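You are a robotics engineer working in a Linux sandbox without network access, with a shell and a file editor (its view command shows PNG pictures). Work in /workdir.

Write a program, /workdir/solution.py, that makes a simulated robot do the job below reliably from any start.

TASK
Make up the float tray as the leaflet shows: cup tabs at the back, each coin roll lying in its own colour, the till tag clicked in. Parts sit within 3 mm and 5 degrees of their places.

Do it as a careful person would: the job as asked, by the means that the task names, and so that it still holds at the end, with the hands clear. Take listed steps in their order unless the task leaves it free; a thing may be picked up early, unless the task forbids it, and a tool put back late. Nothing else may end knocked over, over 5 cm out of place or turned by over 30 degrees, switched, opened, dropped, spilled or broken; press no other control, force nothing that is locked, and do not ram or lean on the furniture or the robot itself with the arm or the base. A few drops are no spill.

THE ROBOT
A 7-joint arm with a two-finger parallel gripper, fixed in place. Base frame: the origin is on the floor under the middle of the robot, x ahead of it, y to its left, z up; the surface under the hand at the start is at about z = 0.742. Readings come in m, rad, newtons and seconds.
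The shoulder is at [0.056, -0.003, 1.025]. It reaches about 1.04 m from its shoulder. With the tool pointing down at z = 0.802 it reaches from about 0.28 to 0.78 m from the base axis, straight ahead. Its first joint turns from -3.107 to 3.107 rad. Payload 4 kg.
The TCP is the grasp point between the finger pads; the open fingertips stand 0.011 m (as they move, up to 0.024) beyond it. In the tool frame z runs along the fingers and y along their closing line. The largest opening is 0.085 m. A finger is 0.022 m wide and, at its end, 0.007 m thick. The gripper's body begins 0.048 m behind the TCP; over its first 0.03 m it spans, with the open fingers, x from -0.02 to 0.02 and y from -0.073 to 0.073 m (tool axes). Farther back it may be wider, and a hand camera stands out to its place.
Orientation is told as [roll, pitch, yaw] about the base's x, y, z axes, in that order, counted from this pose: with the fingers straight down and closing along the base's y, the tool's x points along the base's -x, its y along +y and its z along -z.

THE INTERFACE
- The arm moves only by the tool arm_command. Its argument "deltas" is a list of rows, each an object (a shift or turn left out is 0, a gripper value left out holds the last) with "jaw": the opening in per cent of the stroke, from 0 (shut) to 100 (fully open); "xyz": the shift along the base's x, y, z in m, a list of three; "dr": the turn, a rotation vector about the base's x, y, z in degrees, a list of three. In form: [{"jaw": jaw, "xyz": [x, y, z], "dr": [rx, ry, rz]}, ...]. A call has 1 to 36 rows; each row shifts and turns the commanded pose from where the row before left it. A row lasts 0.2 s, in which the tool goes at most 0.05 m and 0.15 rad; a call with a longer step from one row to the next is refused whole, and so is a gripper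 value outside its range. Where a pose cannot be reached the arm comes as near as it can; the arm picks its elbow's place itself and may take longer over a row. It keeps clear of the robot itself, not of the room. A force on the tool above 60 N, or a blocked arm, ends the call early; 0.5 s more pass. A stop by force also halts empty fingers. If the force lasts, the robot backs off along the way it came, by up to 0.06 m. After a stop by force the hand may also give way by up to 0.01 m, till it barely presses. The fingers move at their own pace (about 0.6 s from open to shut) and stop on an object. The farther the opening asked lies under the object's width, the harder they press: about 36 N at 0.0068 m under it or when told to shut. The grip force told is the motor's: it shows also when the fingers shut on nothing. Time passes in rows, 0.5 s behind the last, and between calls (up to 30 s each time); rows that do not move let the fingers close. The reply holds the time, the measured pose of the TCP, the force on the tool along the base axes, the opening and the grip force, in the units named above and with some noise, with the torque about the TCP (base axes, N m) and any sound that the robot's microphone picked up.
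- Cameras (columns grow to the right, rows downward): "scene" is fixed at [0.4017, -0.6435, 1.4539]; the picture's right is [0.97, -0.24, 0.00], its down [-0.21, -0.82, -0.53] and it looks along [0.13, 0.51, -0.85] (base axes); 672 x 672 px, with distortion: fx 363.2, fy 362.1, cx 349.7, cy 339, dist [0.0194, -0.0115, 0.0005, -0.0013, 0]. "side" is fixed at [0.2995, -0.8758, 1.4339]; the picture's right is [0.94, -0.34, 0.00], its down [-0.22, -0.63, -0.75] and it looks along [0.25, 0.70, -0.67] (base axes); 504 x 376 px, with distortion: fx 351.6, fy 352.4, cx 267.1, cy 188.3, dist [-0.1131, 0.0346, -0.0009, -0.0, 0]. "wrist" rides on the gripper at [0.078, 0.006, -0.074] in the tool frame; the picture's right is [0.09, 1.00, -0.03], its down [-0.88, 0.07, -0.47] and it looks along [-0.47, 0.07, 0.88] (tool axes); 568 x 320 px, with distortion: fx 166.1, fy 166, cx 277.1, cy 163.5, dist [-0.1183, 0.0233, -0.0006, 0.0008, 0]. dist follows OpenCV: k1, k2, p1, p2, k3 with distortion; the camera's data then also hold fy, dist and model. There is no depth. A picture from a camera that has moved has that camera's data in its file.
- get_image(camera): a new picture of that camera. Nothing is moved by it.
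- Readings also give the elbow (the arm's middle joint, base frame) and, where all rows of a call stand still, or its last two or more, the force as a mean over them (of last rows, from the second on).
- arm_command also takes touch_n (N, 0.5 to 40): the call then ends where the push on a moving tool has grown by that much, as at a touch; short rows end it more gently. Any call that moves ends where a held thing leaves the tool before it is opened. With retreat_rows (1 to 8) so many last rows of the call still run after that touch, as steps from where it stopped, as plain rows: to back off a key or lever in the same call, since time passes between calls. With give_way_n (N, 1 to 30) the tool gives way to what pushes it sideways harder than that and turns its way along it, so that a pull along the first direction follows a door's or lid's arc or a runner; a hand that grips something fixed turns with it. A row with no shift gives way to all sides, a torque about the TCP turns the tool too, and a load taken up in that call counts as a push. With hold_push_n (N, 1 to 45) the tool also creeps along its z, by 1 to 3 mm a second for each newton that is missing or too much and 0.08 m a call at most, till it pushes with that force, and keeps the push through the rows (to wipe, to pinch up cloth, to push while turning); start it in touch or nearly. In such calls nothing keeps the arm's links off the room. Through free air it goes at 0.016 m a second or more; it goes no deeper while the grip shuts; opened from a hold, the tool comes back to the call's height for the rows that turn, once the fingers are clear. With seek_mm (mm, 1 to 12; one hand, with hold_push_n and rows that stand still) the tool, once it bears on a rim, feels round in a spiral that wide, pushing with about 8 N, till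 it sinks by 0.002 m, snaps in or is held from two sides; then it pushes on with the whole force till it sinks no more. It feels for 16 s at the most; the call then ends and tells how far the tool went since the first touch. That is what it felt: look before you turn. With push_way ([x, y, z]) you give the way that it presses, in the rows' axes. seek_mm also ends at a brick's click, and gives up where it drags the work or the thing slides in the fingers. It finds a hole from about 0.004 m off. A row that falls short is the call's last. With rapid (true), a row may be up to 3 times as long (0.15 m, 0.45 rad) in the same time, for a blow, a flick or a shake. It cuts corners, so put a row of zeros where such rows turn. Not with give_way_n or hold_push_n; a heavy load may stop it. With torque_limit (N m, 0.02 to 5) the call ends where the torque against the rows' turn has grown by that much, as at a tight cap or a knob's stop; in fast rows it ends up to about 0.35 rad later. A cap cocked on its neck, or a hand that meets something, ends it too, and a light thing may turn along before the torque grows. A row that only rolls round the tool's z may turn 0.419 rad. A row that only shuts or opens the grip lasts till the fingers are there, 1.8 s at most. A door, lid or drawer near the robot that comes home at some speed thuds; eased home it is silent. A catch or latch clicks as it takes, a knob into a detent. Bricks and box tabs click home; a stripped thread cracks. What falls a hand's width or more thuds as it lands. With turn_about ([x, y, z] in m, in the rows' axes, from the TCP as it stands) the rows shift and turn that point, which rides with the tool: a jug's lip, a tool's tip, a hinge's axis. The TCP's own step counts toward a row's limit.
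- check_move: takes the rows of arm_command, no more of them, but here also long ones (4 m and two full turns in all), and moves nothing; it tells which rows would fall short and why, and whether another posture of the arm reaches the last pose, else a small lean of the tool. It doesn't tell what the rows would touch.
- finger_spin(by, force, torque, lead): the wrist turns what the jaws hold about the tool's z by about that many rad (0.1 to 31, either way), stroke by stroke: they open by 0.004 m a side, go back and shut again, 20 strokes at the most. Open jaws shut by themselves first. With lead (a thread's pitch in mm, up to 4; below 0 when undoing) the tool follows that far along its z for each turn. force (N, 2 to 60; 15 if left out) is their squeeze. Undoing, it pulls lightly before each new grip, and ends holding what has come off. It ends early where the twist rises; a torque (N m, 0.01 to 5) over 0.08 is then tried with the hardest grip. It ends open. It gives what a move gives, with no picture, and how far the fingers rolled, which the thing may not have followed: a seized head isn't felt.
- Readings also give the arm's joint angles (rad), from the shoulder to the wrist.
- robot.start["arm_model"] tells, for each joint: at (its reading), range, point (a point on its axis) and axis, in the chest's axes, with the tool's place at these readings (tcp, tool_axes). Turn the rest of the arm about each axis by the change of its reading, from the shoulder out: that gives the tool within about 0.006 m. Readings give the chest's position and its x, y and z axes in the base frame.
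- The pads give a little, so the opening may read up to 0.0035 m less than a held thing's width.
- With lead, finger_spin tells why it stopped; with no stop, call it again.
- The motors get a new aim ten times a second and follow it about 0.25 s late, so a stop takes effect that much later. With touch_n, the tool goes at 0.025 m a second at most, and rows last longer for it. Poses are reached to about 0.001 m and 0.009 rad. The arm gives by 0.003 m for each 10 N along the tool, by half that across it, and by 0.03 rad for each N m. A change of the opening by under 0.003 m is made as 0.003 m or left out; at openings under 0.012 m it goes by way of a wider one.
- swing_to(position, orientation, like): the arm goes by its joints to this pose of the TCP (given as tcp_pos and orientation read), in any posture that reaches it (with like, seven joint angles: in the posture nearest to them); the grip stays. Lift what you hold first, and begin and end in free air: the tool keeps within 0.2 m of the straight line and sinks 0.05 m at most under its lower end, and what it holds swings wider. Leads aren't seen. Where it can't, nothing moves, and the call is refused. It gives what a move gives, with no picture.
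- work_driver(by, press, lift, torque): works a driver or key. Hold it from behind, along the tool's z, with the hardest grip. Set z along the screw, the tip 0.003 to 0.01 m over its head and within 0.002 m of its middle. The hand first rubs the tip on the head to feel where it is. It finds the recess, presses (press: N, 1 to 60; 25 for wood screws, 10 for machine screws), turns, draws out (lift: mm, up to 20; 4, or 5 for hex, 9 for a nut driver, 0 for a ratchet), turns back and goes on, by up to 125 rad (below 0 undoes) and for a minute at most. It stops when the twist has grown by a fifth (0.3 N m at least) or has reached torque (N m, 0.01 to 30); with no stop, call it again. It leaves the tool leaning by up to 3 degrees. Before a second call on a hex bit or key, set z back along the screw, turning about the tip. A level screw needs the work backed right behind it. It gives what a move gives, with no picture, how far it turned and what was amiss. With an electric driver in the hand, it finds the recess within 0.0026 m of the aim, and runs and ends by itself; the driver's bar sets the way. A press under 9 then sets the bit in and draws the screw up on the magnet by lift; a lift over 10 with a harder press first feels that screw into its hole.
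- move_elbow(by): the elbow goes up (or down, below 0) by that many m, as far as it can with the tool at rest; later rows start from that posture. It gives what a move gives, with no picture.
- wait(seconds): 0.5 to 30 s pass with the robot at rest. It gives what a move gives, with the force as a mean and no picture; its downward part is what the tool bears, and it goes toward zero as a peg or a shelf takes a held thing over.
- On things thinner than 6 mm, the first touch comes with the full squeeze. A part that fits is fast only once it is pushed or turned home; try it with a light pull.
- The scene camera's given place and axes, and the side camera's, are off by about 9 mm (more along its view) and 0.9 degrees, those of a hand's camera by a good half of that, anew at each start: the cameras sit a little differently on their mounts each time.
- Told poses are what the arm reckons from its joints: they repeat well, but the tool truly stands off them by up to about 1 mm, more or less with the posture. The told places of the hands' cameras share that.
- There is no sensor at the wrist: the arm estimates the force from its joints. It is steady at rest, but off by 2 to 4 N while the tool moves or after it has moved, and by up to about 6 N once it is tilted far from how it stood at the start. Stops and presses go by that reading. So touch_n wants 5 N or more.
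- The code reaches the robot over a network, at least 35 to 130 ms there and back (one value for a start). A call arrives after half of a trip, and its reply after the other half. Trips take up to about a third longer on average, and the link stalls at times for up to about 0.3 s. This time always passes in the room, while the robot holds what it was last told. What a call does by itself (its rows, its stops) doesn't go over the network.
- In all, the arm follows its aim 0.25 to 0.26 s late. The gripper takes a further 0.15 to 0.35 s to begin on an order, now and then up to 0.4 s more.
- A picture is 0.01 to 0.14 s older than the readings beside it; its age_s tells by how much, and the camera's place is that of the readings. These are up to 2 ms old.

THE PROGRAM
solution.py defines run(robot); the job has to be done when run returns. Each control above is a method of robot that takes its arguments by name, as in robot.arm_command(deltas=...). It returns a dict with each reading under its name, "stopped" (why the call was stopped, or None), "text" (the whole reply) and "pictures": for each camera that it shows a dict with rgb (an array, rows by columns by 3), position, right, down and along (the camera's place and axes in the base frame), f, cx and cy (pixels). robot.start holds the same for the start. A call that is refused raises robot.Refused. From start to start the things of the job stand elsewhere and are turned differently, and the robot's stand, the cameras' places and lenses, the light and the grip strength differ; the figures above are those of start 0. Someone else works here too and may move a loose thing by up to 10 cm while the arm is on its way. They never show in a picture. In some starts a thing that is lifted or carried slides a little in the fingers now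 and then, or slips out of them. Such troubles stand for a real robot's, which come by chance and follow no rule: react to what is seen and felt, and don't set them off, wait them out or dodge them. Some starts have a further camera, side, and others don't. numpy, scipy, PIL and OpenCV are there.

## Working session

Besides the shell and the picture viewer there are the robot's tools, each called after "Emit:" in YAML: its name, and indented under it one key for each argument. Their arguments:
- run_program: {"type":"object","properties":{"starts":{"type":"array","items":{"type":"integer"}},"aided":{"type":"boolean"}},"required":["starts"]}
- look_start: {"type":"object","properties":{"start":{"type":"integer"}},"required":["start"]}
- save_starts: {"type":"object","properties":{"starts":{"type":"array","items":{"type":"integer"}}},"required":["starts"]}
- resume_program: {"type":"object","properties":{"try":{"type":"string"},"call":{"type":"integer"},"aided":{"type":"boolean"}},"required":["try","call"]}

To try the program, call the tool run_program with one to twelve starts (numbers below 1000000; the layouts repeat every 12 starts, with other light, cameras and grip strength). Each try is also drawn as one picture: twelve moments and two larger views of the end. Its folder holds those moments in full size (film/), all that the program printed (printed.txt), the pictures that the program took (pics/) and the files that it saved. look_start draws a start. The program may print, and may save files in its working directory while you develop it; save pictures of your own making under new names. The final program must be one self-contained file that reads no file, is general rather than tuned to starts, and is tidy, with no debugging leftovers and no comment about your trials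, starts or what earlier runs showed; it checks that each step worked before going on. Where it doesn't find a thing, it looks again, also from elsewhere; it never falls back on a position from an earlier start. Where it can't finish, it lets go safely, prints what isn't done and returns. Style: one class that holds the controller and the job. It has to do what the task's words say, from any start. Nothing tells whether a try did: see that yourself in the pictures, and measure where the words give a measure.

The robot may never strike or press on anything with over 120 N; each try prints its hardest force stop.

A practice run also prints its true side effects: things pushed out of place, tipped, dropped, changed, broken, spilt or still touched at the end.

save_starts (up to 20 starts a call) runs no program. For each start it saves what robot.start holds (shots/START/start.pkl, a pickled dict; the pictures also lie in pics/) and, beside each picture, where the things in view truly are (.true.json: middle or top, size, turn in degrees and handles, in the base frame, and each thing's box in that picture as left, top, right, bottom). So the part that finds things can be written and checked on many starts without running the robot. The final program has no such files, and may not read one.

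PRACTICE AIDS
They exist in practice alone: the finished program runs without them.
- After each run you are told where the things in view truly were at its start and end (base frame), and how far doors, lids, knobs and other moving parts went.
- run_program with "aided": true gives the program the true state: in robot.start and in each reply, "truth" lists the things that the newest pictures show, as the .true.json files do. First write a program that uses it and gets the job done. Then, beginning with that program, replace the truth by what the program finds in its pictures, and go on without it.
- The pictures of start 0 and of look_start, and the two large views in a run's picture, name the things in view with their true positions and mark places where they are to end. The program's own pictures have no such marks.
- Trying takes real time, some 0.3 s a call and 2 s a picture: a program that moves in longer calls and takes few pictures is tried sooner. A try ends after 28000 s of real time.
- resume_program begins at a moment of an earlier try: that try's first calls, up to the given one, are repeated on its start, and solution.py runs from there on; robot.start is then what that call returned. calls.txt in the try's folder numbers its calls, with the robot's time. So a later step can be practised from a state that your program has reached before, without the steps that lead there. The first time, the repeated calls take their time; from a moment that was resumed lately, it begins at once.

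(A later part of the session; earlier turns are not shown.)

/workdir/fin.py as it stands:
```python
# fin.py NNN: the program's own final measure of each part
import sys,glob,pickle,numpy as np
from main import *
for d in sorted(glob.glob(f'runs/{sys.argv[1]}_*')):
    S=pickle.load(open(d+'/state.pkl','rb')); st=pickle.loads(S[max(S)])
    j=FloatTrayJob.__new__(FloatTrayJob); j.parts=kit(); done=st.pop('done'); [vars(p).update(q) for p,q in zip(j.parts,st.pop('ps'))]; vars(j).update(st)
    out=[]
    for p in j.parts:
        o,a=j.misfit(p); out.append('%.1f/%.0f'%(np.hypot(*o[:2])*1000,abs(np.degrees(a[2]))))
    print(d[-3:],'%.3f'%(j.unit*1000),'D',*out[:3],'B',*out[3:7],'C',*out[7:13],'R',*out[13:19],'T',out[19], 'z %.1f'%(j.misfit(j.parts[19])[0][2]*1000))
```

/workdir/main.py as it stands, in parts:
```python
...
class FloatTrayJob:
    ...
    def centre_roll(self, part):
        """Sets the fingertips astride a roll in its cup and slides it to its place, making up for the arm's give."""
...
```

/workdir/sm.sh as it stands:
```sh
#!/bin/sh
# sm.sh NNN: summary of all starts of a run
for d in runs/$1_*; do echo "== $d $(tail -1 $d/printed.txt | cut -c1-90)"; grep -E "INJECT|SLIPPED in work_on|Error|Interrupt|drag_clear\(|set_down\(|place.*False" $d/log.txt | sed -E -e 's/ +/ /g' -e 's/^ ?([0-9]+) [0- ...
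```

Emit:
run_program:
  starts: [112,113,114,115,116,117,118,119,120,121,122,123]
  aided: true

```text
start 112: the program ran to its end; ended at 1169 s after 702 calls; force stops 0; side effects: none; picture: runs/019_start112/film.png
truly, at the start (base frame, m): float tray middle [0.54, -0.043, 0.77], turned -72.0 degrees; two pound coin cup middle [0.502, 0.314, 0.772], turned -102.0 degrees; two pound coin roll middle [0.715, 0.257, 0.771], turned 93.0 degrees; one pound coin cup middle [0.6, 0.379, 0.772], turned -88.0 degrees; one pound coin roll middle [0.725, 0.114, 0.768], turned -87.0 degrees; fifty pence coin cup middle [0.475, 0.193, 0.772], turned -84.0 degrees; fifty pence coin roll middle [0.72, 0.161, 0.77], turned 93.0 degrees; twenty pence coin cup middle [0.609, 0.186, 0.772], turned -101.0 degrees; twenty pence coin roll middle [0.717, 0.208, 0.767], turned 93.0 degrees; ten pence coin cup middle [0.497, 0.403, 0.772], turned -122.0 degrees; ten pence coin roll middle [0.714, 0.305, 0.768], turned -87.0 degrees; two pence coin cup middle [0.632, 0.289, 0.772], turned -89.0 degrees; two pence coin roll middle [0.71, 0.353, 0.769], turned 93.0 degrees; five pound note bundle middle [0.559, -0.417, 0.788], turned 7.0 degrees; ten pound note bundle middle [0.543, -0.279, 0.79], turned 7.0 degrees; twenty pound note bundle middle [0.568, -0.486, 0.792], turned 7.0 degrees
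truly, at the end (base frame, m): float tray middle [0.54, -0.043, 0.77], turned -72.0 degrees; two pound coin cup middle [0.548, 0.084, 0.777], turned -72.0 degrees; two pound coin roll middle [0.549, 0.084, 0.771], turned 108.0 degrees; one pound coin cup middle [0.568, 0.026, 0.777], turned -72.0 degrees; one pound coin roll middle [0.568, 0.026, 0.768], turned -72.0 degrees; fifty pence coin cup middle [0.587, -0.032, 0.777], turned -72.0 degrees; fifty pence coin roll middle [0.588, -0.032, 0.77], turned 108.0 degrees; twenty pence coin cup middle [0.472, 0.059, 0.777], turned -72.0 degrees; twenty pence coin roll middle [0.472, 0.059, 0.767], turned 108.0 degrees; ten pence coin cup middle [0.491, 0.0, 0.777], turned -72.0 degrees; ten pence coin roll middle [0.49, -0.001, 0.769], turned -72.0 degrees; two pence coin cup middle [0.51, -0.058, 0.777], turned -72.0 degrees; two pence coin roll middle [0.509, -0.058, 0.769], turned 108.0 degrees; five pound note bundle middle [0.562, -0.088, 0.785], turned 18.0 degrees; ten pound note bundle middle [0.571, -0.114, 0.787], turned 18.0 degrees; twenty pound note bundle middle [0.581, -0.143, 0.789], turned 18.0 degrees
The float tray is made up.

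start 113: the program ran to its end; ended at 1267 s after 716 calls; force stops 0; side effects: none; picture: runs/019_start113/film.png
truly, at the start (base frame, m): float tray middle [0.559, -0.082, 0.771], turned -89.0 degrees; two pound coin cup middle [0.637, 0.135, 0.773], turned -93.0 degrees; two pound coin roll middle [0.783, 0.149, 0.77], turned 83.0 degrees; one pound coin cup middle [0.481, 0.179, 0.773], turned -78.0 degrees; one pound coin roll middle [0.753, -0.008, 0.767], turned -98.0 degrees; fifty pence coin cup middle [0.486, 0.373, 0.773], turned 51.0 degrees; fifty pence coin roll middle [0.795, 0.253, 0.769], turned 83.0 degrees; twenty pence coin cup middle [0.709, 0.322, 0.773], turned 55.0 degrees; twenty pence coin roll middle [0.777, 0.098, 0.766], turned 83.0 degrees; ten pence coin cup middle [0.662, 0.222, 0.773], turned -91.0 degrees; ten pence coin roll middle [0.789, 0.201, 0.768], turned -99.0 degrees; two pence coin cup middle [0.543, 0.265, 0.773], turned -120.0 degrees; two pence coin roll middle [0.77, 0.044, 0.769], turned 83.0 degrees; five pound note bundle middle [0.48, -0.476, 0.79], turned 14.0 degrees; ten pound note bundle middle [0.443, -0.329, 0.792], turned 14.0 degrees; twenty pound note bundle middle [0.498, -0.549, 0.794], turned 14.0 degrees
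truly, at the end (base frame, m): float tray middle [0.559, -0.082, 0.771], turned -89.0 degrees; two pound coin cup middle [0.61, 0.047, 0.779], turned -89.0 degrees; two pound coin roll middle [0.611, 0.047, 0.772], turned 90.0 degrees; one pound coin cup middle [0.611, -0.02, 0.779], turned -89.0 degrees; one pound coin roll middle [0.611, -0.02, 0.769], turned -90.0 degrees; fifty pence coin cup middle [0.612, -0.087, 0.779], turned -89.0 degrees; fifty pence coin roll middle [0.612, -0.086, 0.771], turned 91.0 degrees; twenty pence coin cup middle [0.521, 0.046, 0.779], turned -89.0 degrees; twenty pence coin roll middle [0.522, 0.045, 0.768], turned 90.0 degrees; ten pence coin cup middle [0.521, -0.021, 0.779], turned -90.0 degrees; ten pence coin roll middle [0.521, -0.022, 0.769], turned -89.0 degrees; two pence coin cup middle [0.523, -0.088, 0.779], turned -89.0 degrees; two pence coin roll middle [0.523, -0.088, 0.77], turned 91.0 degrees; five pound note bundle middle [0.567, -0.135, 0.787], turned 1.0 degrees; ten pound note bundle middle [0.568, -0.166, 0.789], turned 1.0 degrees; twenty pound note bundle middle [0.568, -0.198, 0.791], turned 1.0 degrees
The float tray is made up.

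start 114: the program ran to its end; ended at 1134 s after 667 calls; force stops 0; side effects: none; picture: runs/019_start114/film.png
truly, at the start (base frame, m): float tray middle [0.549, -0.011, 0.773], turned -81.0 degrees; two pound coin cup middle [0.587, 0.39, 0.776], turned -71.0 degrees; two pound coin roll middle [0.716, 0.338, 0.772], turned 81.0 degrees; one pound coin cup middle [0.579, 0.217, 0.776], turned -78.0 degrees; one pound coin roll middle [0.702, 0.186, 0.769], turned -97.0 degrees; fifty pence coin cup middle [0.35, 0.349, 0.776], turned 144.0 degrees; fifty pence coin roll middle [0.742, 0.436, 0.772], turned 81.0 degrees; twenty pence coin cup middle [0.483, 0.308, 0.776], turned -92.0 degrees; twenty pence coin roll middle [0.708, 0.289, 0.768], turned 81.0 degrees; ten pence coin cup middle [0.614, 0.31, 0.776], turned 98.0 degrees; ten pence coin roll middle [0.726, 0.387, 0.77], turned -98.0 degrees; two pence coin cup middle [0.464, 0.208, 0.776], turned -76.0 degrees; two pence coin roll middle [0.7, 0.237, 0.771], turned 81.0 degrees; five pound note bundle middle [0.521, -0.379, 0.793], turned -13.0 degrees; ten pound note bundle middle [0.554, -0.232, 0.795], turned -13.0 degrees; twenty pound note bundle middle [0.504, -0.453, 0.797], turned -13.0 degrees
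truly, at the end (base frame, m): float tray middle [0.549, -0.011, 0.773], turned -81.0 degrees; two pound coin cup middle [0.582, 0.125, 0.781], turned -81.0 degrees; two pound coin roll middle [0.581, 0.124, 0.774], turned 99.0 degrees; one pound coin cup middle [0.592, 0.059, 0.781], turned -81.0 degrees; one pound coin roll middle [0.591, 0.058, 0.771], turned -81.0 degrees; fifty pence coin cup middle [0.602, -0.008, 0.781], turned -81.0 degrees; fifty pence coin roll middle [0.602, -0.008, 0.773], turned 99.0 degrees; twenty pence coin cup middle [0.494, 0.111, 0.781], turned -81.0 degrees; twenty pence coin roll middle [0.495, 0.11, 0.77], turned 100.0 degrees; ten pence coin cup middle [0.504, 0.043, 0.781], turned -81.0 degrees; ten pence coin roll middle [0.503, 0.043, 0.772], turned -81.0 degrees; two pence coin cup middle [0.515, -0.022, 0.781], turned -81.0 degrees; two pence coin roll middle [0.514, -0.021, 0.772], turned 99.0 degrees; five pound note bundle middle [0.566, -0.062, 0.789], turned 9.0 degrees; ten pound note bundle middle [0.571, -0.093, 0.792], turned 9.0 degrees; twenty pound note bundle middle [0.576, -0.124, 0.794], turned 9.0 degrees
The float tray is made up.

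start 115: the program ran to its end; ended at 1073 s after 650 calls; force stops 0; side effects: none; picture: runs/019_start115/film.png
truly, at the start (base frame, m): float tray middle [0.542, -0.054, 0.758], turned -98.0 degrees; two pound coin cup middle [0.661, 0.37, 0.76], turned 75.0 degrees; two pound coin roll middle [0.758, 0.32, 0.756], turned -92.0 degrees; one pound coin cup middle [0.532, 0.395, 0.76], turned -89.0 degrees; one pound coin roll middle [0.746, 0.085, 0.754], turned -91.0 degrees; fifty pence coin cup middle [0.591, 0.146, 0.76], turned 87.0 degrees; fifty pence coin roll middle [0.751, 0.132, 0.756], turned -92.0 degrees; twenty pence coin cup middle [0.625, 0.242, 0.76], turned 70.0 degrees; twenty pence coin roll middle [0.752, 0.178, 0.753], turned 88.0 degrees; ten pence coin cup middle [0.524, 0.3, 0.76], turned 82.0 degrees; ten pence coin roll middle [0.748, 0.273, 0.754], turned -91.0 degrees; two pence coin cup middle [0.42, 0.2, 0.76], turned -114.0 degrees; two pence coin roll middle [0.754, 0.226, 0.755], turned -92.0 degrees; five pound note bundle middle [0.526, -0.396, 0.776], turned -20.0 degrees; ten pound note bundle middle [0.574, -0.263, 0.778], turned -20.0 degrees; twenty pound note bundle middle [0.501, -0.462, 0.78], turned -20.0 degrees
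truly, at the end (base frame, m): float tray middle [0.542, -0.054, 0.758], turned -98.0 degrees; two pound coin cup middle [0.608, 0.06, 0.765], turned -98.0 degrees; two pound coin roll middle [0.607, 0.06, 0.758], turned -98.0 degrees; one pound coin cup middle [0.6, -0.002, 0.765], turned -99.0 degrees; one pound coin roll middle [0.598, -0.003, 0.756], turned -98.0 degrees; fifty pence coin cup middle [0.592, -0.064, 0.765], turned -98.0 degrees; fifty pence coin roll middle [0.591, -0.064, 0.757], turned -98.0 degrees; twenty pence coin cup middle [0.525, 0.071, 0.765], turned -98.0 degrees; twenty pence coin roll middle [0.524, 0.072, 0.755], turned 81.0 degrees; ten pence coin cup middle [0.517, 0.008, 0.765], turned -98.0 degrees; ten pence coin roll middle [0.516, 0.008, 0.756], turned -98.0 degrees; two pence coin cup middle [0.508, -0.054, 0.765], turned -98.0 degrees; two pence coin roll middle [0.507, -0.054, 0.757], turned -100.0 degrees; five pound note bundle middle [0.542, -0.104, 0.773], turned -8.0 degrees; ten pound note bundle middle [0.539, -0.132, 0.775], turned -8.0 degrees; twenty pound note bundle middle [0.535, -0.162, 0.777], turned -8.0 degrees
The float tray is made up.

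start 116: the program ran to its end; ended at 1199 s after 717 calls; force stops 0; side effects: none; picture: runs/019_start116/film.png
truly, at the start (base frame, m): float tray middle [0.579, -0.014, 0.761], turned -88.0 degrees; two pound coin cup middle [0.372, 0.089, 0.763], turned -109.0 degrees; two pound coin roll middle [0.714, 0.377, 0.761], turned 90.0 degrees; one pound coin cup middle [0.39, 0.351, 0.763], turned -52.0 degrees; one pound coin roll middle [0.714, 0.267, 0.758], turned -90.0 degrees; fifty pence coin cup middle [0.574, 0.197, 0.763], turned 117.0 degrees; fifty pence coin roll middle [0.713, 0.43, 0.76], turned -90.0 degrees; twenty pence coin cup middle [0.367, 0.191, 0.763], turned -68.0 degrees; twenty pence coin roll middle [0.714, 0.322, 0.757], turned 90.0 degrees; ten pence coin cup middle [0.613, 0.304, 0.763], turned 97.0 degrees; ten pence coin roll middle [0.713, 0.484, 0.759], turned -90.0 degrees; two pence coin cup middle [0.602, 0.443, 0.763], turned -85.0 degrees; two pence coin roll middle [0.714, 0.213, 0.759], turned -90.0 degrees; five pound note bundle middle [0.455, -0.35, 0.777], turned -1.0 degrees; ten pound note bundle middle [0.457, -0.22, 0.779], turned -1.0 degrees; twenty pound note bundle middle [0.454, -0.415, 0.781], turned -1.0 degrees
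truly, at the end (base frame, m): float tray middle [0.579, -0.014, 0.761], turned -88.0 degrees; two pound coin cup middle [0.62, 0.097, 0.768], turned -88.0 degrees; two pound coin roll middle [0.621, 0.098, 0.761], turned 90.0 degrees; one pound coin cup middle [0.623, 0.04, 0.768], turned -89.0 degrees; one pound coin roll middle [0.622, 0.041, 0.759], turned -88.0 degrees; fifty pence coin cup middle [0.625, -0.016, 0.768], turned -88.0 degrees; fifty pence coin roll middle [0.624, -0.016, 0.761], turned -89.0 degrees; twenty pence coin cup middle [0.545, 0.095, 0.768], turned -88.0 degrees; twenty pence coin roll middle [0.545, 0.094, 0.758], turned 92.0 degrees; ten pence coin cup middle [0.547, 0.039, 0.768], turned -88.0 degrees; ten pence coin roll middle [0.546, 0.039, 0.759], turned -88.0 degrees; two pence coin cup middle [0.549, -0.018, 0.768], turned -88.0 degrees; two pence coin roll middle [0.548, -0.018, 0.76], turned -88.0 degrees; five pound note bundle middle [0.588, -0.06, 0.775], turned 2.0 degrees; ten pound note bundle middle [0.589, -0.087, 0.776], turned 2.0 degrees; twenty pound note bundle middle [0.589, -0.113, 0.778], turned 2.0 degrees
The float tray is made up.

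start 117: the program ran to its end; ended at 1247 s after 737 calls; force stops 0; side effects: none; picture: runs/019_start117/film.png
truly, at the start (base frame, m): float tray middle [0.562, -0.128, 0.759], turned -104.0 degrees; two pound coin cup middle [0.544, 0.197, 0.762], turned -87.0 degrees; two pound coin roll middle [0.771, 0.138, 0.759], turned 88.0 degrees; one pound coin cup middle [0.444, 0.134, 0.762], turned -91.0 degrees; one pound coin roll middle [0.77, 0.09, 0.755], turned -92.0 degrees; fifty pence coin cup middle [0.679, 0.185, 0.762], turned -111.0 degrees; fifty pence coin roll middle [0.777, 0.326, 0.758], turned -92.0 degrees; twenty pence coin cup middle [0.655, 0.29, 0.762], turned 106.0 degrees; twenty pence coin roll middle [0.773, 0.185, 0.754], turned 88.0 degrees; ten pence coin cup middle [0.508, 0.327, 0.762], turned -64.0 degrees; ten pence coin roll middle [0.775, 0.279, 0.756], turned -92.0 degrees; two pence coin cup middle [0.638, 0.113, 0.762], turned 77.0 degrees; two pence coin roll middle [0.773, 0.232, 0.757], turned 88.0 degrees; five pound note bundle middle [0.435, -0.481, 0.778], turned -8.0 degrees; ten pound note bundle middle [0.456, -0.336, 0.78], turned -8.0 degrees; twenty pound note bundle middle [0.424, -0.554, 0.783], turned -8.0 degrees
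truly, at the end (base frame, m): float tray middle [0.562, -0.128, 0.759], turned -104.0 degrees; two pound coin cup middle [0.641, -0.019, 0.767], turned -104.0 degrees; two pound coin roll middle [0.643, -0.019, 0.76], turned 78.0 degrees; one pound coin cup middle [0.626, -0.081, 0.767], turned -104.0 degrees; one pound coin roll middle [0.625, -0.08, 0.757], turned -104.0 degrees; fifty pence coin cup middle [0.609, -0.146, 0.767], turned -104.0 degrees; fifty pence coin roll middle [0.609, -0.146, 0.76], turned -104.0 degrees; twenty pence coin cup middle [0.558, 0.002, 0.767], turned -104.0 degrees; twenty pence coin roll middle [0.558, 0.001, 0.757], turned 77.0 degrees; ten pence coin cup middle [0.542, -0.061, 0.767], turned -104.0 degrees; ten pence coin roll middle [0.542, -0.062, 0.758], turned -103.0 degrees; two pence coin cup middle [0.528, -0.123, 0.767], turned -104.0 degrees; two pence coin roll middle [0.528, -0.124, 0.759], turned 76.0 degrees; five pound note bundle middle [0.557, -0.181, 0.775], turned -14.0 degrees; ten pound note bundle middle [0.55, -0.21, 0.777], turned -14.0 degrees; twenty pound note bundle middle [0.543, -0.24, 0.779], turned -14.0 degrees
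The float tray is made up.

start 118: the program ran to its end; ended at 1075 s after 629 calls; force stops 0; side effects: none; picture: runs/019_start118/film.png
truly, at the start (base frame, m): float tray middle [0.551, 0.022, 0.763], turned -90.0 degrees; two pound coin cup middle [0.604, 0.369, 0.766], turned -91.0 degrees; two pound coin roll middle [0.709, 0.347, 0.762], turned 96.0 degrees; one pound coin cup middle [0.467, 0.398, 0.766], turned -88.0 degrees; one pound coin roll middle [0.704, 0.399, 0.76], turned 96.0 degrees; fifty pence coin cup middle [0.584, 0.246, 0.766], turned 87.0 degrees; fifty pence coin roll middle [0.698, 0.455, 0.762], turned 96.0 degrees; twenty pence coin cup middle [0.341, 0.354, 0.766], turned -75.0 degrees; twenty pence coin roll middle [0.714, 0.291, 0.759], turned 96.0 degrees; ten pence coin cup middle [0.425, 0.221, 0.766], turned 99.0 degrees; ten pence coin roll middle [0.725, 0.184, 0.76], turned 96.0 degrees; two pence coin cup middle [0.571, 0.458, 0.766], turned -102.0 degrees; two pence coin roll middle [0.719, 0.239, 0.761], turned 96.0 degrees; five pound note bundle middle [0.515, -0.33, 0.782], turned 15.0 degrees; ten pound note bundle middle [0.477, -0.187, 0.784], turned 15.0 degrees; twenty pound note bundle middle [0.534, -0.401, 0.786], turned 15.0 degrees
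truly, at the end (base frame, m): float tray middle [0.551, 0.022, 0.763], turned -90.0 degrees; two pound coin cup middle [0.603, 0.146, 0.771], turned -90.0 degrees; two pound coin roll middle [0.602, 0.145, 0.764], turned 90.0 degrees; one pound coin cup middle [0.602, 0.081, 0.771], turned -91.0 degrees; one pound coin roll middle [0.602, 0.082, 0.761], turned 90.0 degrees; fifty pence coin cup middle [0.601, 0.016, 0.771], turned -90.0 degrees; fifty pence coin roll middle [0.602, 0.018, 0.763], turned 88.0 degrees; twenty pence coin cup middle [0.517, 0.146, 0.771], turned -90.0 degrees; twenty pence coin roll middle [0.517, 0.147, 0.76], turned 91.0 degrees; ten pence coin cup middle [0.517, 0.082, 0.771], turned -90.0 degrees; ten pence coin roll middle [0.516, 0.081, 0.762], turned 88.0 degrees; two pence coin cup middle [0.515, 0.016, 0.771], turned -90.0 degrees; two pence coin roll middle [0.515, 0.016, 0.762], turned 90.0 degrees; five pound note bundle middle [0.557, -0.03, 0.779], turned -1.0 degrees; ten pound note bundle middle [0.558, -0.06, 0.781], turned 0.0 degrees; twenty pound note bundle middle [0.558, -0.091, 0.783], turned 0.0 degrees
The float tray is made up.

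start 119: the program ran to its end; ended at 994 s after 593 calls; force stops 0; side effects: none; picture: runs/019_start119/film.png
truly, at the start (base frame, m): float tray middle [0.533, -0.081, 0.757], turned -75.0 degrees; two pound coin cup middle [0.527, 0.162, 0.76], turned -100.0 degrees; two pound coin roll middle [0.756, 0.153, 0.758], turned 81.0 degrees; one pound coin cup middle [0.65, 0.328, 0.76], turned -116.0 degrees; one pound coin roll middle [0.735, 0.015, 0.754], turned -99.0 degrees; fifty pence coin cup middle [0.388, 0.152, 0.76], turned 91.0 degrees; fifty pence coin roll middle [0.77, 0.244, 0.757], turned -99.0 degrees; twenty pence coin cup middle [0.654, 0.236, 0.76], turned 81.0 degrees; twenty pence coin roll middle [0.749, 0.107, 0.753], turned -99.0 degrees; ten pence coin cup middle [0.525, 0.315, 0.76], turned -69.0 degrees; ten pence coin roll middle [0.763, 0.198, 0.755], turned -99.0 degrees; two pence coin cup middle [0.661, 0.142, 0.76], turned -98.0 degrees; two pence coin roll middle [0.742, 0.061, 0.756], turned -99.0 degrees; five pound note bundle middle [0.476, -0.473, 0.776], turned -6.0 degrees; ten pound note bundle middle [0.491, -0.326, 0.778], turned -6.0 degrees; twenty pound note bundle middle [0.468, -0.546, 0.78], turned -6.0 degrees
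truly, at the end (base frame, m): float tray middle [0.533, -0.081, 0.757], turned -75.0 degrees; two pound coin cup middle [0.549, 0.052, 0.765], turned -75.0 degrees; two pound coin roll middle [0.549, 0.052, 0.758], turned 106.0 degrees; one pound coin cup middle [0.566, -0.01, 0.765], turned -75.0 degrees; one pound coin roll middle [0.566, -0.01, 0.755], turned -75.0 degrees; fifty pence coin cup middle [0.582, -0.074, 0.765], turned -75.0 degrees; fifty pence coin roll middle [0.583, -0.074, 0.757], turned -75.0 degrees; twenty pence coin cup middle [0.467, 0.029, 0.765], turned -75.0 degrees; twenty pence coin roll middle [0.467, 0.03, 0.754], turned -76.0 degrees; ten pence coin cup middle [0.483, -0.032, 0.765], turned -75.0 degrees; ten pence coin roll middle [0.483, -0.032, 0.756], turned -75.0 degrees; two pence coin cup middle [0.5, -0.095, 0.765], turned -76.0 degrees; two pence coin roll middle [0.5, -0.096, 0.757], turned -76.0 degrees; five pound note bundle middle [0.554, -0.129, 0.773], turned 14.0 degrees; ten pound note bundle middle [0.561, -0.158, 0.775], turned 15.0 degrees; twenty pound note bundle middle [0.569, -0.188, 0.777], turned 15.0 degrees
The float tray is made up.

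start 120: the program ran to its end; ended at 995 s after 609 calls; force stops 0; side effects: none; picture: runs/019_start120/film.png
truly, at the start (base frame, m): float tray middle [0.55, -0.121, 0.765], turned -111.0 degrees; two pound coin cup middle [0.704, 0.3, 0.767], turned 92.0 degrees; two pound coin roll middle [0.773, 0.026, 0.765], turned -100.0 degrees; one pound coin cup middle [0.485, 0.114, 0.767], turned -83.0 degrees; one pound coin roll middle [0.765, -0.021, 0.762], turned -100.0 degrees; fifty pence coin cup middle [0.677, 0.089, 0.767], turned 86.0 degrees; fifty pence coin roll middle [0.805, 0.215, 0.764], turned 80.0 degrees; twenty pence coin cup middle [0.691, 0.171, 0.767], turned -91.0 degrees; twenty pence coin roll middle [0.781, 0.074, 0.761], turned 80.0 degrees; ten pence coin cup middle [0.47, 0.209, 0.767], turned -71.0 degrees; ten pence coin roll middle [0.797, 0.168, 0.762], turned -100.0 degrees; two pence coin cup middle [0.531, 0.343, 0.767], turned -113.0 degrees; two pence coin roll middle [0.79, 0.12, 0.763], turned -100.0 degrees; five pound note bundle middle [0.425, -0.487, 0.783], turned -11.0 degrees; ten pound note bundle middle [0.452, -0.346, 0.785], turned -11.0 degrees; twenty pound note bundle middle [0.412, -0.557, 0.787], turned -11.0 degrees
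truly, at the end (base frame, m): float tray middle [0.55, -0.121, 0.765], turned -111.0 degrees; two pound coin cup middle [0.64, -0.026, 0.773], turned -111.0 degrees; two pound coin roll middle [0.64, -0.025, 0.766], turned -112.0 degrees; one pound coin cup middle [0.618, -0.083, 0.773], turned -112.0 degrees; one pound coin roll middle [0.617, -0.084, 0.763], turned -111.0 degrees; fifty pence coin cup middle [0.594, -0.144, 0.773], turned -111.0 degrees; fifty pence coin roll middle [0.596, -0.143, 0.765], turned 69.0 degrees; twenty pence coin cup middle [0.562, 0.006, 0.773], turned -111.0 degrees; twenty pence coin roll middle [0.562, 0.006, 0.762], turned 69.0 degrees; ten pence coin cup middle [0.54, -0.053, 0.773], turned -112.0 degrees; ten pence coin roll middle [0.539, -0.053, 0.763], turned -112.0 degrees; two pence coin cup middle [0.517, -0.113, 0.773], turned -111.0 degrees; two pence coin roll middle [0.516, -0.112, 0.764], turned -111.0 degrees; five pound note bundle middle [0.539, -0.171, 0.78], turned -21.0 degrees; ten pound note bundle middle [0.529, -0.198, 0.782], turned -21.0 degrees; twenty pound note bundle middle [0.519, -0.225, 0.784], turned -21.0 degrees
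The float tray is made up.

start 121: the program ran to its end; ended at 1230 s after 730 calls; force stops 0; side effects: none; picture: runs/019_start121/film.png
truly, at the start (base frame, m): float tray middle [0.527, -0.038, 0.757], turned -100.0 degrees; two pound coin cup middle [0.368, 0.407, 0.759], turned -80.0 degrees; two pound coin roll middle [0.69, 0.385, 0.757], turned 91.0 degrees; one pound coin cup middle [0.588, 0.156, 0.759], turned 91.0 degrees; one pound coin roll middle [0.7, 0.143, 0.755], turned -89.0 degrees; fifty pence coin cup middle [0.457, 0.176, 0.759], turned 112.0 degrees; fifty pence coin roll middle [0.691, 0.288, 0.757], turned 91.0 degrees; twenty pence coin cup middle [0.363, 0.301, 0.759], turned 91.0 degrees; twenty pence coin roll middle [0.692, 0.239, 0.754], turned 91.0 degrees; ten pence coin cup middle [0.56, 0.324, 0.759], turned -92.0 degrees; ten pence coin roll middle [0.691, 0.336, 0.755], turned 91.0 degrees; two pence coin cup middle [0.592, 0.412, 0.759], turned 96.0 degrees; two pence coin roll middle [0.693, 0.192, 0.756], turned 91.0 degrees; five pound note bundle middle [0.506, -0.364, 0.775], turned -9.0 degrees; ten pound note bundle middle [0.528, -0.228, 0.777], turned -9.0 degrees; twenty pound note bundle middle [0.495, -0.432, 0.779], turned -9.0 degrees
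truly, at the end (base frame, m): float tray middle [0.527, -0.038, 0.757], turned -100.0 degrees; two pound coin cup middle [0.595, 0.069, 0.764], turned -99.0 degrees; two pound coin roll middle [0.595, 0.069, 0.758], turned 81.0 degrees; one pound coin cup middle [0.583, 0.01, 0.764], turned -99.0 degrees; one pound coin roll middle [0.584, 0.01, 0.755], turned -100.0 degrees; fifty pence coin cup middle [0.573, -0.049, 0.764], turned -100.0 degrees; fifty pence coin roll middle [0.573, -0.05, 0.757], turned 80.0 degrees; twenty pence coin cup middle [0.515, 0.083, 0.764], turned -99.0 degrees; twenty pence coin roll middle [0.513, 0.083, 0.754], turned 80.0 degrees; ten pence coin cup middle [0.505, 0.025, 0.764], turned -100.0 degrees; ten pence coin roll middle [0.506, 0.024, 0.756], turned 81.0 degrees; two pence coin cup middle [0.494, -0.036, 0.764], turned -100.0 degrees; two pence coin roll middle [0.494, -0.035, 0.756], turned 81.0 degrees; five pound note bundle middle [0.527, -0.086, 0.772], turned -10.0 degrees; ten pound note bundle middle [0.522, -0.114, 0.774], turned -10.0 degrees; twenty pound note bundle middle [0.517, -0.143, 0.776], turned -10.0 degrees
The float tray is made up.

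start 122: the program ran to its end; ended at 1150 s after 680 calls; force stops 0; side effects: none; picture: runs/019_start122/film.png
truly, at the start (base frame, m): float tray middle [0.57, -0.156, 0.76], turned -105.0 degrees; two pound coin cup middle [0.705, 0.178, 0.762], turned -97.0 degrees; two pound coin roll middle [0.789, 0.119, 0.76], turned -102.0 degrees; one pound coin cup middle [0.662, 0.058, 0.762], turned -114.0 degrees; one pound coin roll middle [0.761, -0.02, 0.756], turned -102.0 degrees; fifty pence coin cup middle [0.557, 0.077, 0.762], turned -116.0 degrees; fifty pence coin roll middle [0.809, 0.213, 0.759], turned -102.0 degrees; twenty pence coin cup middle [0.536, 0.289, 0.762], turned -76.0 degrees; twenty pence coin roll middle [0.78, 0.073, 0.755], turned -102.0 degrees; ten pence coin cup middle [0.694, 0.275, 0.762], turned -95.0 degrees; ten pence coin roll middle [0.799, 0.166, 0.757], turned -102.0 degrees; two pence coin cup middle [0.468, 0.116, 0.762], turned -117.0 degrees; two pence coin roll middle [0.77, 0.026, 0.758], turned -102.0 degrees; five pound note bundle middle [0.476, -0.505, 0.779], turned -16.0 degrees; ten pound note bundle middle [0.517, -0.361, 0.781], turned -16.0 degrees; twenty pound note bundle middle [0.455, -0.577, 0.783], turned -16.0 degrees
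truly, at the end (base frame, m): float tray middle [0.57, -0.156, 0.76], turned -105.0 degrees; two pound coin cup middle [0.652, -0.048, 0.768], turned -105.0 degrees; two pound coin roll middle [0.652, -0.047, 0.76], turned -104.0 degrees; one pound coin cup middle [0.635, -0.11, 0.768], turned -105.0 degrees; one pound coin roll middle [0.636, -0.11, 0.757], turned -105.0 degrees; fifty pence coin cup middle [0.619, -0.173, 0.768], turned -105.0 degrees; fifty pence coin roll middle [0.619, -0.174, 0.76], turned -105.0 degrees; twenty pence coin cup middle [0.568, -0.024, 0.768], turned -105.0 degrees; twenty pence coin roll middle [0.568, -0.024, 0.756], turned -105.0 degrees; ten pence coin cup middle [0.552, -0.088, 0.768], turned -105.0 degrees; ten pence coin roll middle [0.552, -0.089, 0.758], turned -106.0 degrees; two pence coin cup middle [0.535, -0.152, 0.768], turned -105.0 degrees; two pence coin roll middle [0.534, -0.151, 0.759], turned -105.0 degrees; five pound note bundle middle [0.565, -0.21, 0.776], turned -15.0 degrees; ten pound note bundle middle [0.556, -0.238, 0.778], turned -15.0 degrees; twenty pound note bundle middle [0.549, -0.268, 0.78], turned -15.0 degrees
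The float tray is made up.

start 123: the program ran to its end; ended at 1148 s after 674 calls; force stops 0; side effects: none; picture: runs/019_start123/film.png
truly, at the start (base frame, m): float tray middle [0.566, 0.005, 0.774], turned -86.0 degrees; two pound coin cup middle [0.68, 0.433, 0.776], turned 65.0 degrees; two pound coin roll middle [0.714, 0.243, 0.774], turned -83.0 degrees; one pound coin cup middle [0.45, 0.307, 0.776], turned 104.0 degrees; one pound coin roll middle [0.73, 0.104, 0.77], turned -83.0 degrees; fifty pence coin cup middle [0.587, 0.313, 0.776], turned 77.0 degrees; fifty pence coin roll middle [0.703, 0.336, 0.773], turned -83.0 degrees; twenty pence coin cup middle [0.394, 0.396, 0.776], turned -111.0 degrees; twenty pence coin roll middle [0.719, 0.197, 0.769], turned -84.0 degrees; ten pence coin cup middle [0.613, 0.221, 0.776], turned -85.0 degrees; ten pence coin roll middle [0.708, 0.29, 0.771], turned -83.0 degrees; two pence coin cup middle [0.485, 0.226, 0.776], turned 107.0 degrees; two pence coin roll middle [0.724, 0.15, 0.772], turned -83.0 degrees; five pound note bundle middle [0.474, -0.365, 0.793], turned 0.0 degrees; ten pound note bundle middle [0.474, -0.215, 0.795], turned 0.0 degrees; twenty pound note bundle middle [0.474, -0.44, 0.797], turned 0.0 degrees
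truly, at the end (base frame, m): float tray middle [0.565, 0.005, 0.774], turned -86.0 degrees; two pound coin cup middle [0.61, 0.135, 0.782], turned -87.0 degrees; two pound coin roll middle [0.608, 0.135, 0.774], turned -86.0 degrees; one pound coin cup middle [0.613, 0.069, 0.782], turned -86.0 degrees; one pound coin roll middle [0.614, 0.069, 0.772], turned -87.0 degrees; fifty pence coin cup middle [0.618, 0.004, 0.782], turned -86.0 degrees; fifty pence coin roll middle [0.618, 0.004, 0.774], turned -86.0 degrees; twenty pence coin cup middle [0.521, 0.129, 0.782], turned -86.0 degrees; twenty pence coin roll middle [0.52, 0.129, 0.771], turned -86.0 degrees; ten pence coin cup middle [0.526, 0.064, 0.782], turned -86.0 degrees; ten pence coin roll middle [0.525, 0.062, 0.772], turned -86.0 degrees; two pence coin cup middle [0.531, -0.003, 0.782], turned -86.0 degrees; two pence coin roll middle [0.53, -0.003, 0.773], turned -86.0 degrees; five pound note bundle middle [0.578, -0.048, 0.79], turned 4.0 degrees; ten pound note bundle middle [0.58, -0.077, 0.792], turned 4.0 degrees; twenty pound note bundle middle [0.582, -0.11, 0.794], turned 4.0 degrees
The float tray is made up.
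```

```bash
cd /workdir; ./sm.sh 019; python3 fin.py 019 | cut -c1-260; grep -h AUDIT runs/019_*/log.txt | cut -c1-420
```

```text
== runs/019_start112 The float tray is made up.
255 slip:red cup;
 702 1169.3 AUDIT tray off [-0.1803  0.2161] |
== runs/019_start113 The float tray is made up.

 716 1266.6 AUDIT tray off [-0.7602 -0.4374] |
== runs/019_start114 The float tray is made up.

 667 1133.4 AUDIT tray off [-0.4135 -0.3688] |
== runs/019_start115 The float tray is made up.

 650 1072.9 AUDIT tray off [-0.2322 -0.7922] |
== runs/019_start116 The float tray is made up.

 717 1199.4 AUDIT tray off [-0.4434 -0.4022] |
== runs/019_start117 The float tray is made up.
363 slip:orange cup;393 drag_clear(orange cup);410 drag_clear(orange cup);427 drag_clear(orange cup);
 737 1247.1 AUDIT tray off [ 0.0502 -0.4674] |
== runs/019_start118 The float tray is made up.

 629 1074.8 AUDIT tray off [0.5216 0.3516] |
== runs/019_start119 The float tray is made up.

 593  993.9 AUDIT tray off [ 1.0911 -0.0794] |
== runs/019_start120 The float tray is made up.

 609  994.6 AUDIT tray off [1.0104 0.74  ] |
== runs/019_start121 The float tray is made up.
385 slip:orange cup;404 slip:orange cup;426 slip:orange cup;
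 730 1229.7 AUDIT tray off [ 0.6874 -1.5747] |
== runs/019_start122 The float tray is made up.

 680 1149.6 AUDIT tray off [ 0.0638 -0.2599] |
== runs/019_start123 The float tray is made up.

 674 1147.3 AUDIT tray off [-0.9954  0.5347] |
112 0.995 D 0.0/0 0.3/0 0.3/0 B 0.7/0 1.1/0 0.7/0 1.2/0 C 0.5/0 1.2/1 1.5/0 0.5/0 0.1/0 1.0/0 R 0.5/0 0.4/0 0.9/1 0.4/0 0.7/0 1.5/0 T 1.2/0 z 0.6
113 1.081 D 0.1/0 0.6/0 0.1/0 B 1.1/0 0.7/0 0.2/0 0.7/0 C 0.5/0 0.6/0 1.0/0 0.4/0 0.7/0 0.2/0 R 1.1/0 1.1/1 1.2/1 0.8/1 1.3/1 0.1/0 T 0.7/0 z 0.5
114 1.080 D 0.6/0 0.1/0 0.1/0 B 1.0/0 1.0/0 0.9/0 0.2/0 C 1.2/0 1.5/0 0.8/0 1.1/0 1.0/0 0.7/0 R 0.3/0 0.5/0 0.7/1 1.4/0 1.1/0 1.1/1 T 0.3/0 z -0.9
115 1.011 D 0.1/0 0.4/1 0.2/0 B 1.2/0 1.3/1 0.7/0 0.4/0 C 1.1/0 1.5/1 2.2/0 0.2/0 0.8/0 0.5/0 R 0.2/0 0.8/0 1.7/1 1.3/1 0.7/0 0.2/2 T 0.3/0 z -1.6
116 0.923 D 0.4/0 0.2/0 0.4/0 B 0.2/0 0.3/0 0.4/0 1.4/0 C 1.0/1 0.5/0 1.6/0 0.5/0 0.6/0 1.4/0 R 0.7/1 0.6/1 1.2/0 1.7/1 0.5/1 1.3/0 T 0.4/0 z 0.0
117 1.047 D 0.1/0 0.8/0 0.1/0 B 0.7/0 0.4/0 0.7/1 0.7/0 C 0.9/0 1.3/0 0.8/0 0.8/1 0.4/0 2.5/0 R 0.6/1 1.8/1 1.2/1 1.0/1 0.5/1 0.7/1 T 0.4/0 z -0.5
118 1.048 D 0.4/0 0.2/0 0.5/0 B 1.3/0 0.6/0 1.4/0 0.6/0 C 0.9/0 0.8/1 0.7/0 1.5/0 0.5/0 1.0/0 R 1.1/0 0.6/0 0.6/2 0.7/1 0.6/3 1.5/1 T 1.0/0 z -0.0
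119 1.048 D 0.5/0 0.5/0 0.1/0 B 0.8/0 0.1/0 0.3/0 0.5/0 C 0.6/0 0.8/1 0.7/1 1.7/0 0.8/0 0.3/0 R 0.7/2 0.5/0 1.0/0 0.9/1 0.5/0 1.1/1 T 0.3/0 z -0.3
120 1.020 D 0.6/0 0.2/0 0.5/1 B 0.1/0 0.9/0 0.7/0 0.9/0 C 1.1/1 0.6/1 1.3/0 0.5/0 0.3/0 0.6/0 R 1.4/1 1.0/0 1.1/0 0.4/0 0.3/0 1.6/0 T 1.1/0 z -1.5
121 0.977 D 1.6/0 0.7/0 0.2/0 B 1.0/0 1.2/0 0.1/0 0.9/0 C 1.3/0 0.6/0 1.2/0 0.8/0 1.3/0 0.8/0 R 1.1/1 1.6/2 0.6/1 1.3/1 1.6/0 0.8/0 T 1.2/0 z -1.5
122 1.059 D 0.2/0 0.3/0 0.5/0 B 0.5/0 1.2/0 1.1/0 1.5/0 C 0.8/0 0.3/1 1.2/0 0.9/1 0.3/0 0.4/0 R 0.1/1 0.7/1 1.1/0 0.6/0 1.0/2 0.6/2 T 0.8/0 z -4.3
123 1.073 D 0.6/0 0.5/0 0.3/0 B 0.5/0 1.5/0 0.9/0 0.7/0 C 2.0/1 1.0/0 0.6/1 1.4/0 0.5/1 1.2/1 R 1.2/2 1.6/2 0.2/1 1.2/1 1.3/1 0.6/2 T 0.2/0 z 4.7
 702 1169.3 AUDIT tray off [-0.1803  0.2161] | teaB -0.5 0.0 1 y-0 | broB -0.1 1.0 1 y-0 | vioB 0.4 -0.9 1 y-0 | purC -1.2 -0.1 0 y-0 | redC -0.2 0.2 0 y-0 | yelC -0.2 0.8 0 y-0 | greC 0.4 -0.3 0 y-0 | bluC 0.1 -0.6 0 y-0 | oraC 0.1 0.0 0 y-0 | purR -0.2 -0.5 3 y-0 | redR -0.2 0.2 2 y-0 | yelR 0.8 0.5 2 y-0 | greR 0.4 -0.3 2 y-0 | bluR -1.1 -1.2 3 y-0 | oraR -0.8 0.4 2 y-0
 716 1266.6 AUDIT tray off [-0.7602 -0.4374] | teaB -0.9 0.8 0 y0 | broB -0.4 0.7 0 y0 | vioB -0.9 0.1 -0 y0 | purC 0.6 -0.4 0 y0 | redC 0.5 -0.4 0 y0 | yelC 0.5 -0.4 0 y0 | greC 0.2 -0.0 0 y0 | bluC -0.8 -0.0 0 y-1 | oraC 0.1 -0.0 0 y0 | purR 1.6 -0.4 2 y-1 | redR 0.5 -0.4 2 y-1 | yelR 0.5 0.6 2 y0 | greR 1.2 -1.1 2 y-1 | bluR -0.9 -1.0 1 y0 | oraR 0.1 -0.0 2 y0
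 667 1133.4 AUDIT tray off [-0.4135 -0.3688] | teaB 0.7 0.8 0 y-0 | broB 0.8 0.3 1 y-0 | vioB 0.9 0.2 1 y-0 | purC 1.5 0.6 0 y-0 | redC 1.1 0.8 0 y-0 | yelC 0.4 0.1 0 y-0 | greC 1.0 0.6 0 y-0 | bluC 0.2 -1.2 0 y-0 | oraC 0.9 -0.1 0 y-0 | purR 0.4 -0.2 2 y-0 | redR -0.1 0.0 2 y-0 | yelR 0.4 0.1 2 y-0 | greR 1.8 -0.5 2 y1 | bluR -0.8 -1.0 2 y-0 | oraR 0.0 1.0 2 y-0
 650 1072.9 AUDIT tray off [-0.2322 -0.7922] | teaB -0.8 0.9 -1 y-0 | broB 0.0 1.7 -1 y-0 | vioB 0.2 0.8 -1 y-0 | purC 0.8 1.6 -1 y-0 | redC 1.3 1.7 -1 y-1 | yelC 1.8 1.9 -1 y-0 | greC 0.1 1.2 -1 y-0 | bluC 0.7 0.4 -1 y-0 | oraC 0.2 0.4 -1 y-0 | purR -0.2 1.4 0 y-0 | redR -0.5 0.5 1 y-0 | yelR 0.9 1.8 0 y-0 | greR -1.1 2.0 1 y-1 | bluR -0.3 0.2 0 y-0 | oraR -0.8 0.3 1 y-2
 717 1199.4 AUDIT tray off [-0.4434 -0.4022] | teaB 0.6 -0.2 0 y0 | broB 0.8 -0.8 -1 y0 | vioB 0.0 -0.1 -1 y0 | purC -0.3 -0.1 -0 y0 | redC 0.9 0.0 -0 y-1 | yelC 1.2 1.2 -0 y0 | greC 0.3 0.2 -0 y0 | bluC 0.6 1.4 -0 y0 | oraC 0.8 1.5 -0 y0 | purR 0.7 0.8 1 y-2 | redR -0.1 1.0 1 y0 | yelR 0.2 1.2 1 y-1 | greR 0.3 -0.8 1 y0 | bluR -0.4 1.4 0 y0 | oraR -0.2 1.6 1 y0
 737 1247.1 AUDIT tray off [ 0.0502 -0.4674] | teaB -0.0 -0.4 -0 y-0 | broB 0.1 -0.3 -0 y-0 | vioB 0.5 -0.7 -0 y-0 | purC -0.2 0.1 -0 y-0 | redC 0.1 1.2 -0 y-0 | yelC -0.9 -1.0 -0 y-0 | greC 0.1 0.6 -0 y-0 | bluC -0.4 0.6 -0 y-0 | oraC 0.9 2.0 -0 y-0 | purR 1.8 0.6 1 y2 | redR -1.1 2.0 1 y-0 | yelR -0.9 -1.0 2 y-0 | greR 0.3 -0.4 2 y1 | bluR -0.1 -0.4 2 y1 | oraR 1.1 1.0 2 y-0
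 629 1074.8 AUDIT tray off [0.5216 0.3516] | teaB -1.6 0.3 0 y-1 | broB -0.4 0.3 0 y0 | vioB -0.2 -0.3 -0 y0 | purC 0.5 -0.4 -0 y0 | redC -0.2 -0.4 -0 y-1 | yelC -0.8 -0.5 -0 y0 | greC 0.4 -0.9 -0 y0 | bluC 0.8 0.1 -0 y0 | oraC -0.9 -1.0 -0 y0 | purR -0.5 -1.4 2 y0 | redR -0.2 0.6 1 y0 | yelR 0.2 1.5 1 y-2 | greR 0.4 0.1 1 y1 | bluR -0.2 -0.9 2 y-2 | oraR -0.9 -1.0 1 y0
 593  993.9 AUDIT tray off [ 1.0911 -0.0794] | teaB 0.2 0.5 1 y-1 | broB -0.5 0.7 1 y0 | vioB -0.5 0.0 0 y0 | purC -1.3 -0.3 0 y0 | redC -0.8 0.4 0 y0 | yelC -1.7 -0.5 0 y0 | greC -0.5 -1.5 0 y0 | bluC -0.7 0.4 0 y0 | oraC -0.4 0.2 0 y-1 | purR -1.3 -0.3 2 y1 | redR -0.8 0.4 2 y0 | yelR -0.7 -0.8 2 y0 | greR -0.3 -0.6 2 y-1 | bluR -0.7 0.4 2 y0 | oraR -0.6 -0.8 2 y-1
 609  994.6 AUDIT tray off [1.0104 0.74  ] | teaB 0.2 0.3 0 y0 | broB 0.6 0.7 0 y0 | vioB 1.0 1.5 0 y0 | purC 0.1 -0.3 1 y0 | redC 0.2 1.9 1 y-1 | yelC -0.1 -0.4 1 y0 | greC -0.5 1.4 1 y0 | bluC 0.3 1.6 1 y-1 | oraC 0.5 0.6 1 y0 | purR -0.3 0.7 2 y-1 | redR -0.4 0.6 2 y0 | yelR 1.4 1.2 2 y0 | greR -0.5 1.4 2 y0 | bluR -0.7 1.3 1 y-1 | oraR -0.8 1.2 2 y0
 730 1229.7 AUDIT tray off [ 0.6874 -1.5747] | teaB 0.8 1.5 0 y-0 | broB 0.6 1.0 0 y-0 | vioB 0.5 -0.1 0 y-0 | purC 1.6 0.6 -0 y1 | redC -0.3 1.1 -0 y1 | yelC -0.2 1.8 -0 y-0 | greC 0.5 0.9 -0 y1 | bluC 0.4 2.7 -0 y-0 | oraC -0.1 1.3 -0 y-0 | purR 1.6 0.6 2 y1 | redR 0.7 1.2 1 y-0 | yelR -0.0 0.8 1 y-0 | greR -1.5 0.6 1 y-0 | bluR 1.6 1.9 2 y1 | oraR -0.3 2.3 1 y1
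 680 1149.6 AUDIT tray off [ 0.0638 -0.2599] | teaB 1.2 -0.6 0 y-0 | broB -0.3 0.3 0 y-0 | vioB 0.7 0.2 -0 y-0 | purC -0.0 -0.5 0 y-0 | redC -0.4 0.8 0 y-0 | yelC 0.4 1.5 0 y-0 | greC -0.5 1.0 0 y-0 | bluC 0.5 0.7 0 y-0 | oraC 0.6 0.1 0 y-0 | purR -0.3 0.4 1 y1 | redR 0.5 1.1 1 y-0 | yelR 0.6 0.5 1 y-0 | greR -0.5 1.0 1 y-0 | bluR 0.8 -0.3 1 y-1 | oraR -0.6 0.8 1 y-0
 674 1147.3 AUDIT tray off [-0.9954  0.5347] | teaB 1.2 -0.3 -0 y-0 | broB 1.1 1.4 -0 y-0 | vioB 0.7 -0.6 -0 y-0 | purC 2.1 -1.2 0 y-1 | redC 0.4 -0.7 0 y-0 | yelC 0.8 0.6 0 y-0 | greC 0.9 -0.8 0 y-0 | bluC 1.2 0.5 0 y-0 | oraC 1.5 -0.2 0 y-0 | purR 0.1 -1.0 1 y-0 | redR 1.4 -0.8 2 y-1 | yelR 0.8 0.6 2 y-0 | greR -0.1 -0.8 2 y-0 | bluR 0.1 -1.4 1 y-0 | oraR 0.5 -0.1 1 y-0
```

```bash
cd /workdir && for d in runs/019_*; do echo $d $(grep -c "centre_roll(" $d/log.txt) $(grep "centre_roll(" $d/log.txt | sed -E 's/.*centre_roll\(([a-z]+) .*/\1/' | tr '\n' ' '); done; cat tr16.py
```

```text
runs/019_start112 8 purple purple red yellow yellow green blue orange
runs/019_start113 10 yellow yellow yellow yellow yellow yellow yellow yellow yellow blue
runs/019_start114 5 purple red yellow blue orange
runs/019_start115 7 purple red red yellow yellow yellow blue
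runs/019_start116 8 red red yellow yellow yellow yellow green blue
runs/019_start117 5 red orange orange orange orange
runs/019_start118 3 purple red orange
runs/019_start119 3 red red blue
runs/019_start120 3 blue orange orange
runs/019_start121 4 red green green orange
runs/019_start122 7 purple red red yellow yellow green orange
runs/019_start123 9 purple purple purple purple yellow yellow green blue orange
import numpy as np,pickle
from main import *
D={100:"537 -43 548 84 547 86 566 26 565 26 583 -32 584 -32 469 60 469 59 488 1 488 1 506 -57 507 -57",
101:"559 -82 608 48 608 46 610 -18 608 -18 610 -85 611 -84 521 45 521 45 522 -20 521 -20 523 -86 523 -86",
102:"549 -11 582 122 582 123 591 57 590 58 601 -9 601 -7 494 110 495 109 504 43 504 43 515 -21 514 -21",
103:"542 -54 606 59 606 61 598 -3 598 -1 591 -64 590 -64 524 70 525 70 517 8 517 10 509 -54 508 -52",
104:"579 -14 621 96 621 96 621 40 622 42 623 -16 623 -17 546 95 546 96 546 38 546 39 548 -19 548 -18",
105:"562 -129 642 -21 643 -21 626 -84 624 -83 609 -146 610 -144 559 1 558 1 543 -62 542 -63 526 -125 525 -124",
106:"551 22 604 146 603 146 603 81 603 84 603 17 601 16 518 147 517 147 516 83 516 83 515 16 515 17",
107:"533 -81 550 52 550 53 566 -10 566 -9 583 -73 584 -73 468 30 468 30 484 -33 484 -33 500 -95 500 -95",
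108:"550 -121 639 -25 639 -26 617 -84 616 -83 594 -142 594 -143 563 4 563 6 539 -53 538 -53 516 -112 517 -111",
109:"527 -38 594 69 596 71 583 9 583 8 573 -50 574 -51 515 82 515 82 504 23 504 22 493 -38 494 -37",
110:"570 -156 653 -48 652 -48 634 -111 635 -110 617 -174 618 -176 570 -25 570 -25 552 -88 551 -90 534 -151 535 -153",
111:"565 5 608 136 608 137 613 70 613 68 617 3 617 1 521 129 520 128 525 63 525 64 530 -3 530 -4"}
for s,t in D.items():
    S=pickle.load(open(f'runs/016_start{s}/state.pkl','rb')); st=pickle.loads(S[max(S)])
    P=np.array(t.split(),float).reshape(-1,2); u=st['unit']*1000; T=st['tray']; R=T[:2,:2]
    o=P[0]+R[:,0]*7.5*u; mine=T[:2,3]*1000; o=(o+mine)/2
    G=o+np.array(list(CELLS.values()))@R.T*u; C,L=P[1::2],P[2::2]
    M=np.array([p['pose'][:2,3]*1000 for p in st['ps'][7:19]])
    n=lambda a:' '.join('%.1f'%x for x in np.linalg.norm(a,axis=1))
    print(s,'cup',n(C-G),'| roll-cell',n(L-G),'| roll-cup',n(L-C),'| my roll-cup',n(M[6:]-M[:6]),'| my roll-cell',n(M[6:]-G+o-mine))
np.set_printoptions(precision=1,suppress=True,linewidth=200); E=[]
for s,t in D.items():
    S=pickle.load(open(f'runs/016_start{s}/state.pkl','rb')); st=pickle.loads(S[max(S)]); s0=pickle.loads(S[min(S)])
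    P=np.array(t.split(),float).reshape(-1,2); u=st['unit']*1000; T=st['tray']; R=T[:2,:2]
    o=P[0]+R[:,0]*7.5*u; C,L=P[1::2],P[2::2]; M=np.array([p['pose'][:2,3]*1000 for p in st['ps'][7:19]])
    ec,el=(C-M[:6])@R,(L-M[6:])@R; E.append(np.r_[ec,el])
    print(s,'tray',(o-T[:2,3]*1000)@R,'tray0',(o-s0['tray'][:2,3]*1000)@R,'dyaw %.2f'%np.degrees(heading(T)-heading(s0['tray'])),'cups',ec.mean(0),ec.std(0),'rolls',el.mean(0),el.std(0),'roll v',el[:,1])
E=np.array(E); print(E.mean(0).T); print(E.std(0).T)
```

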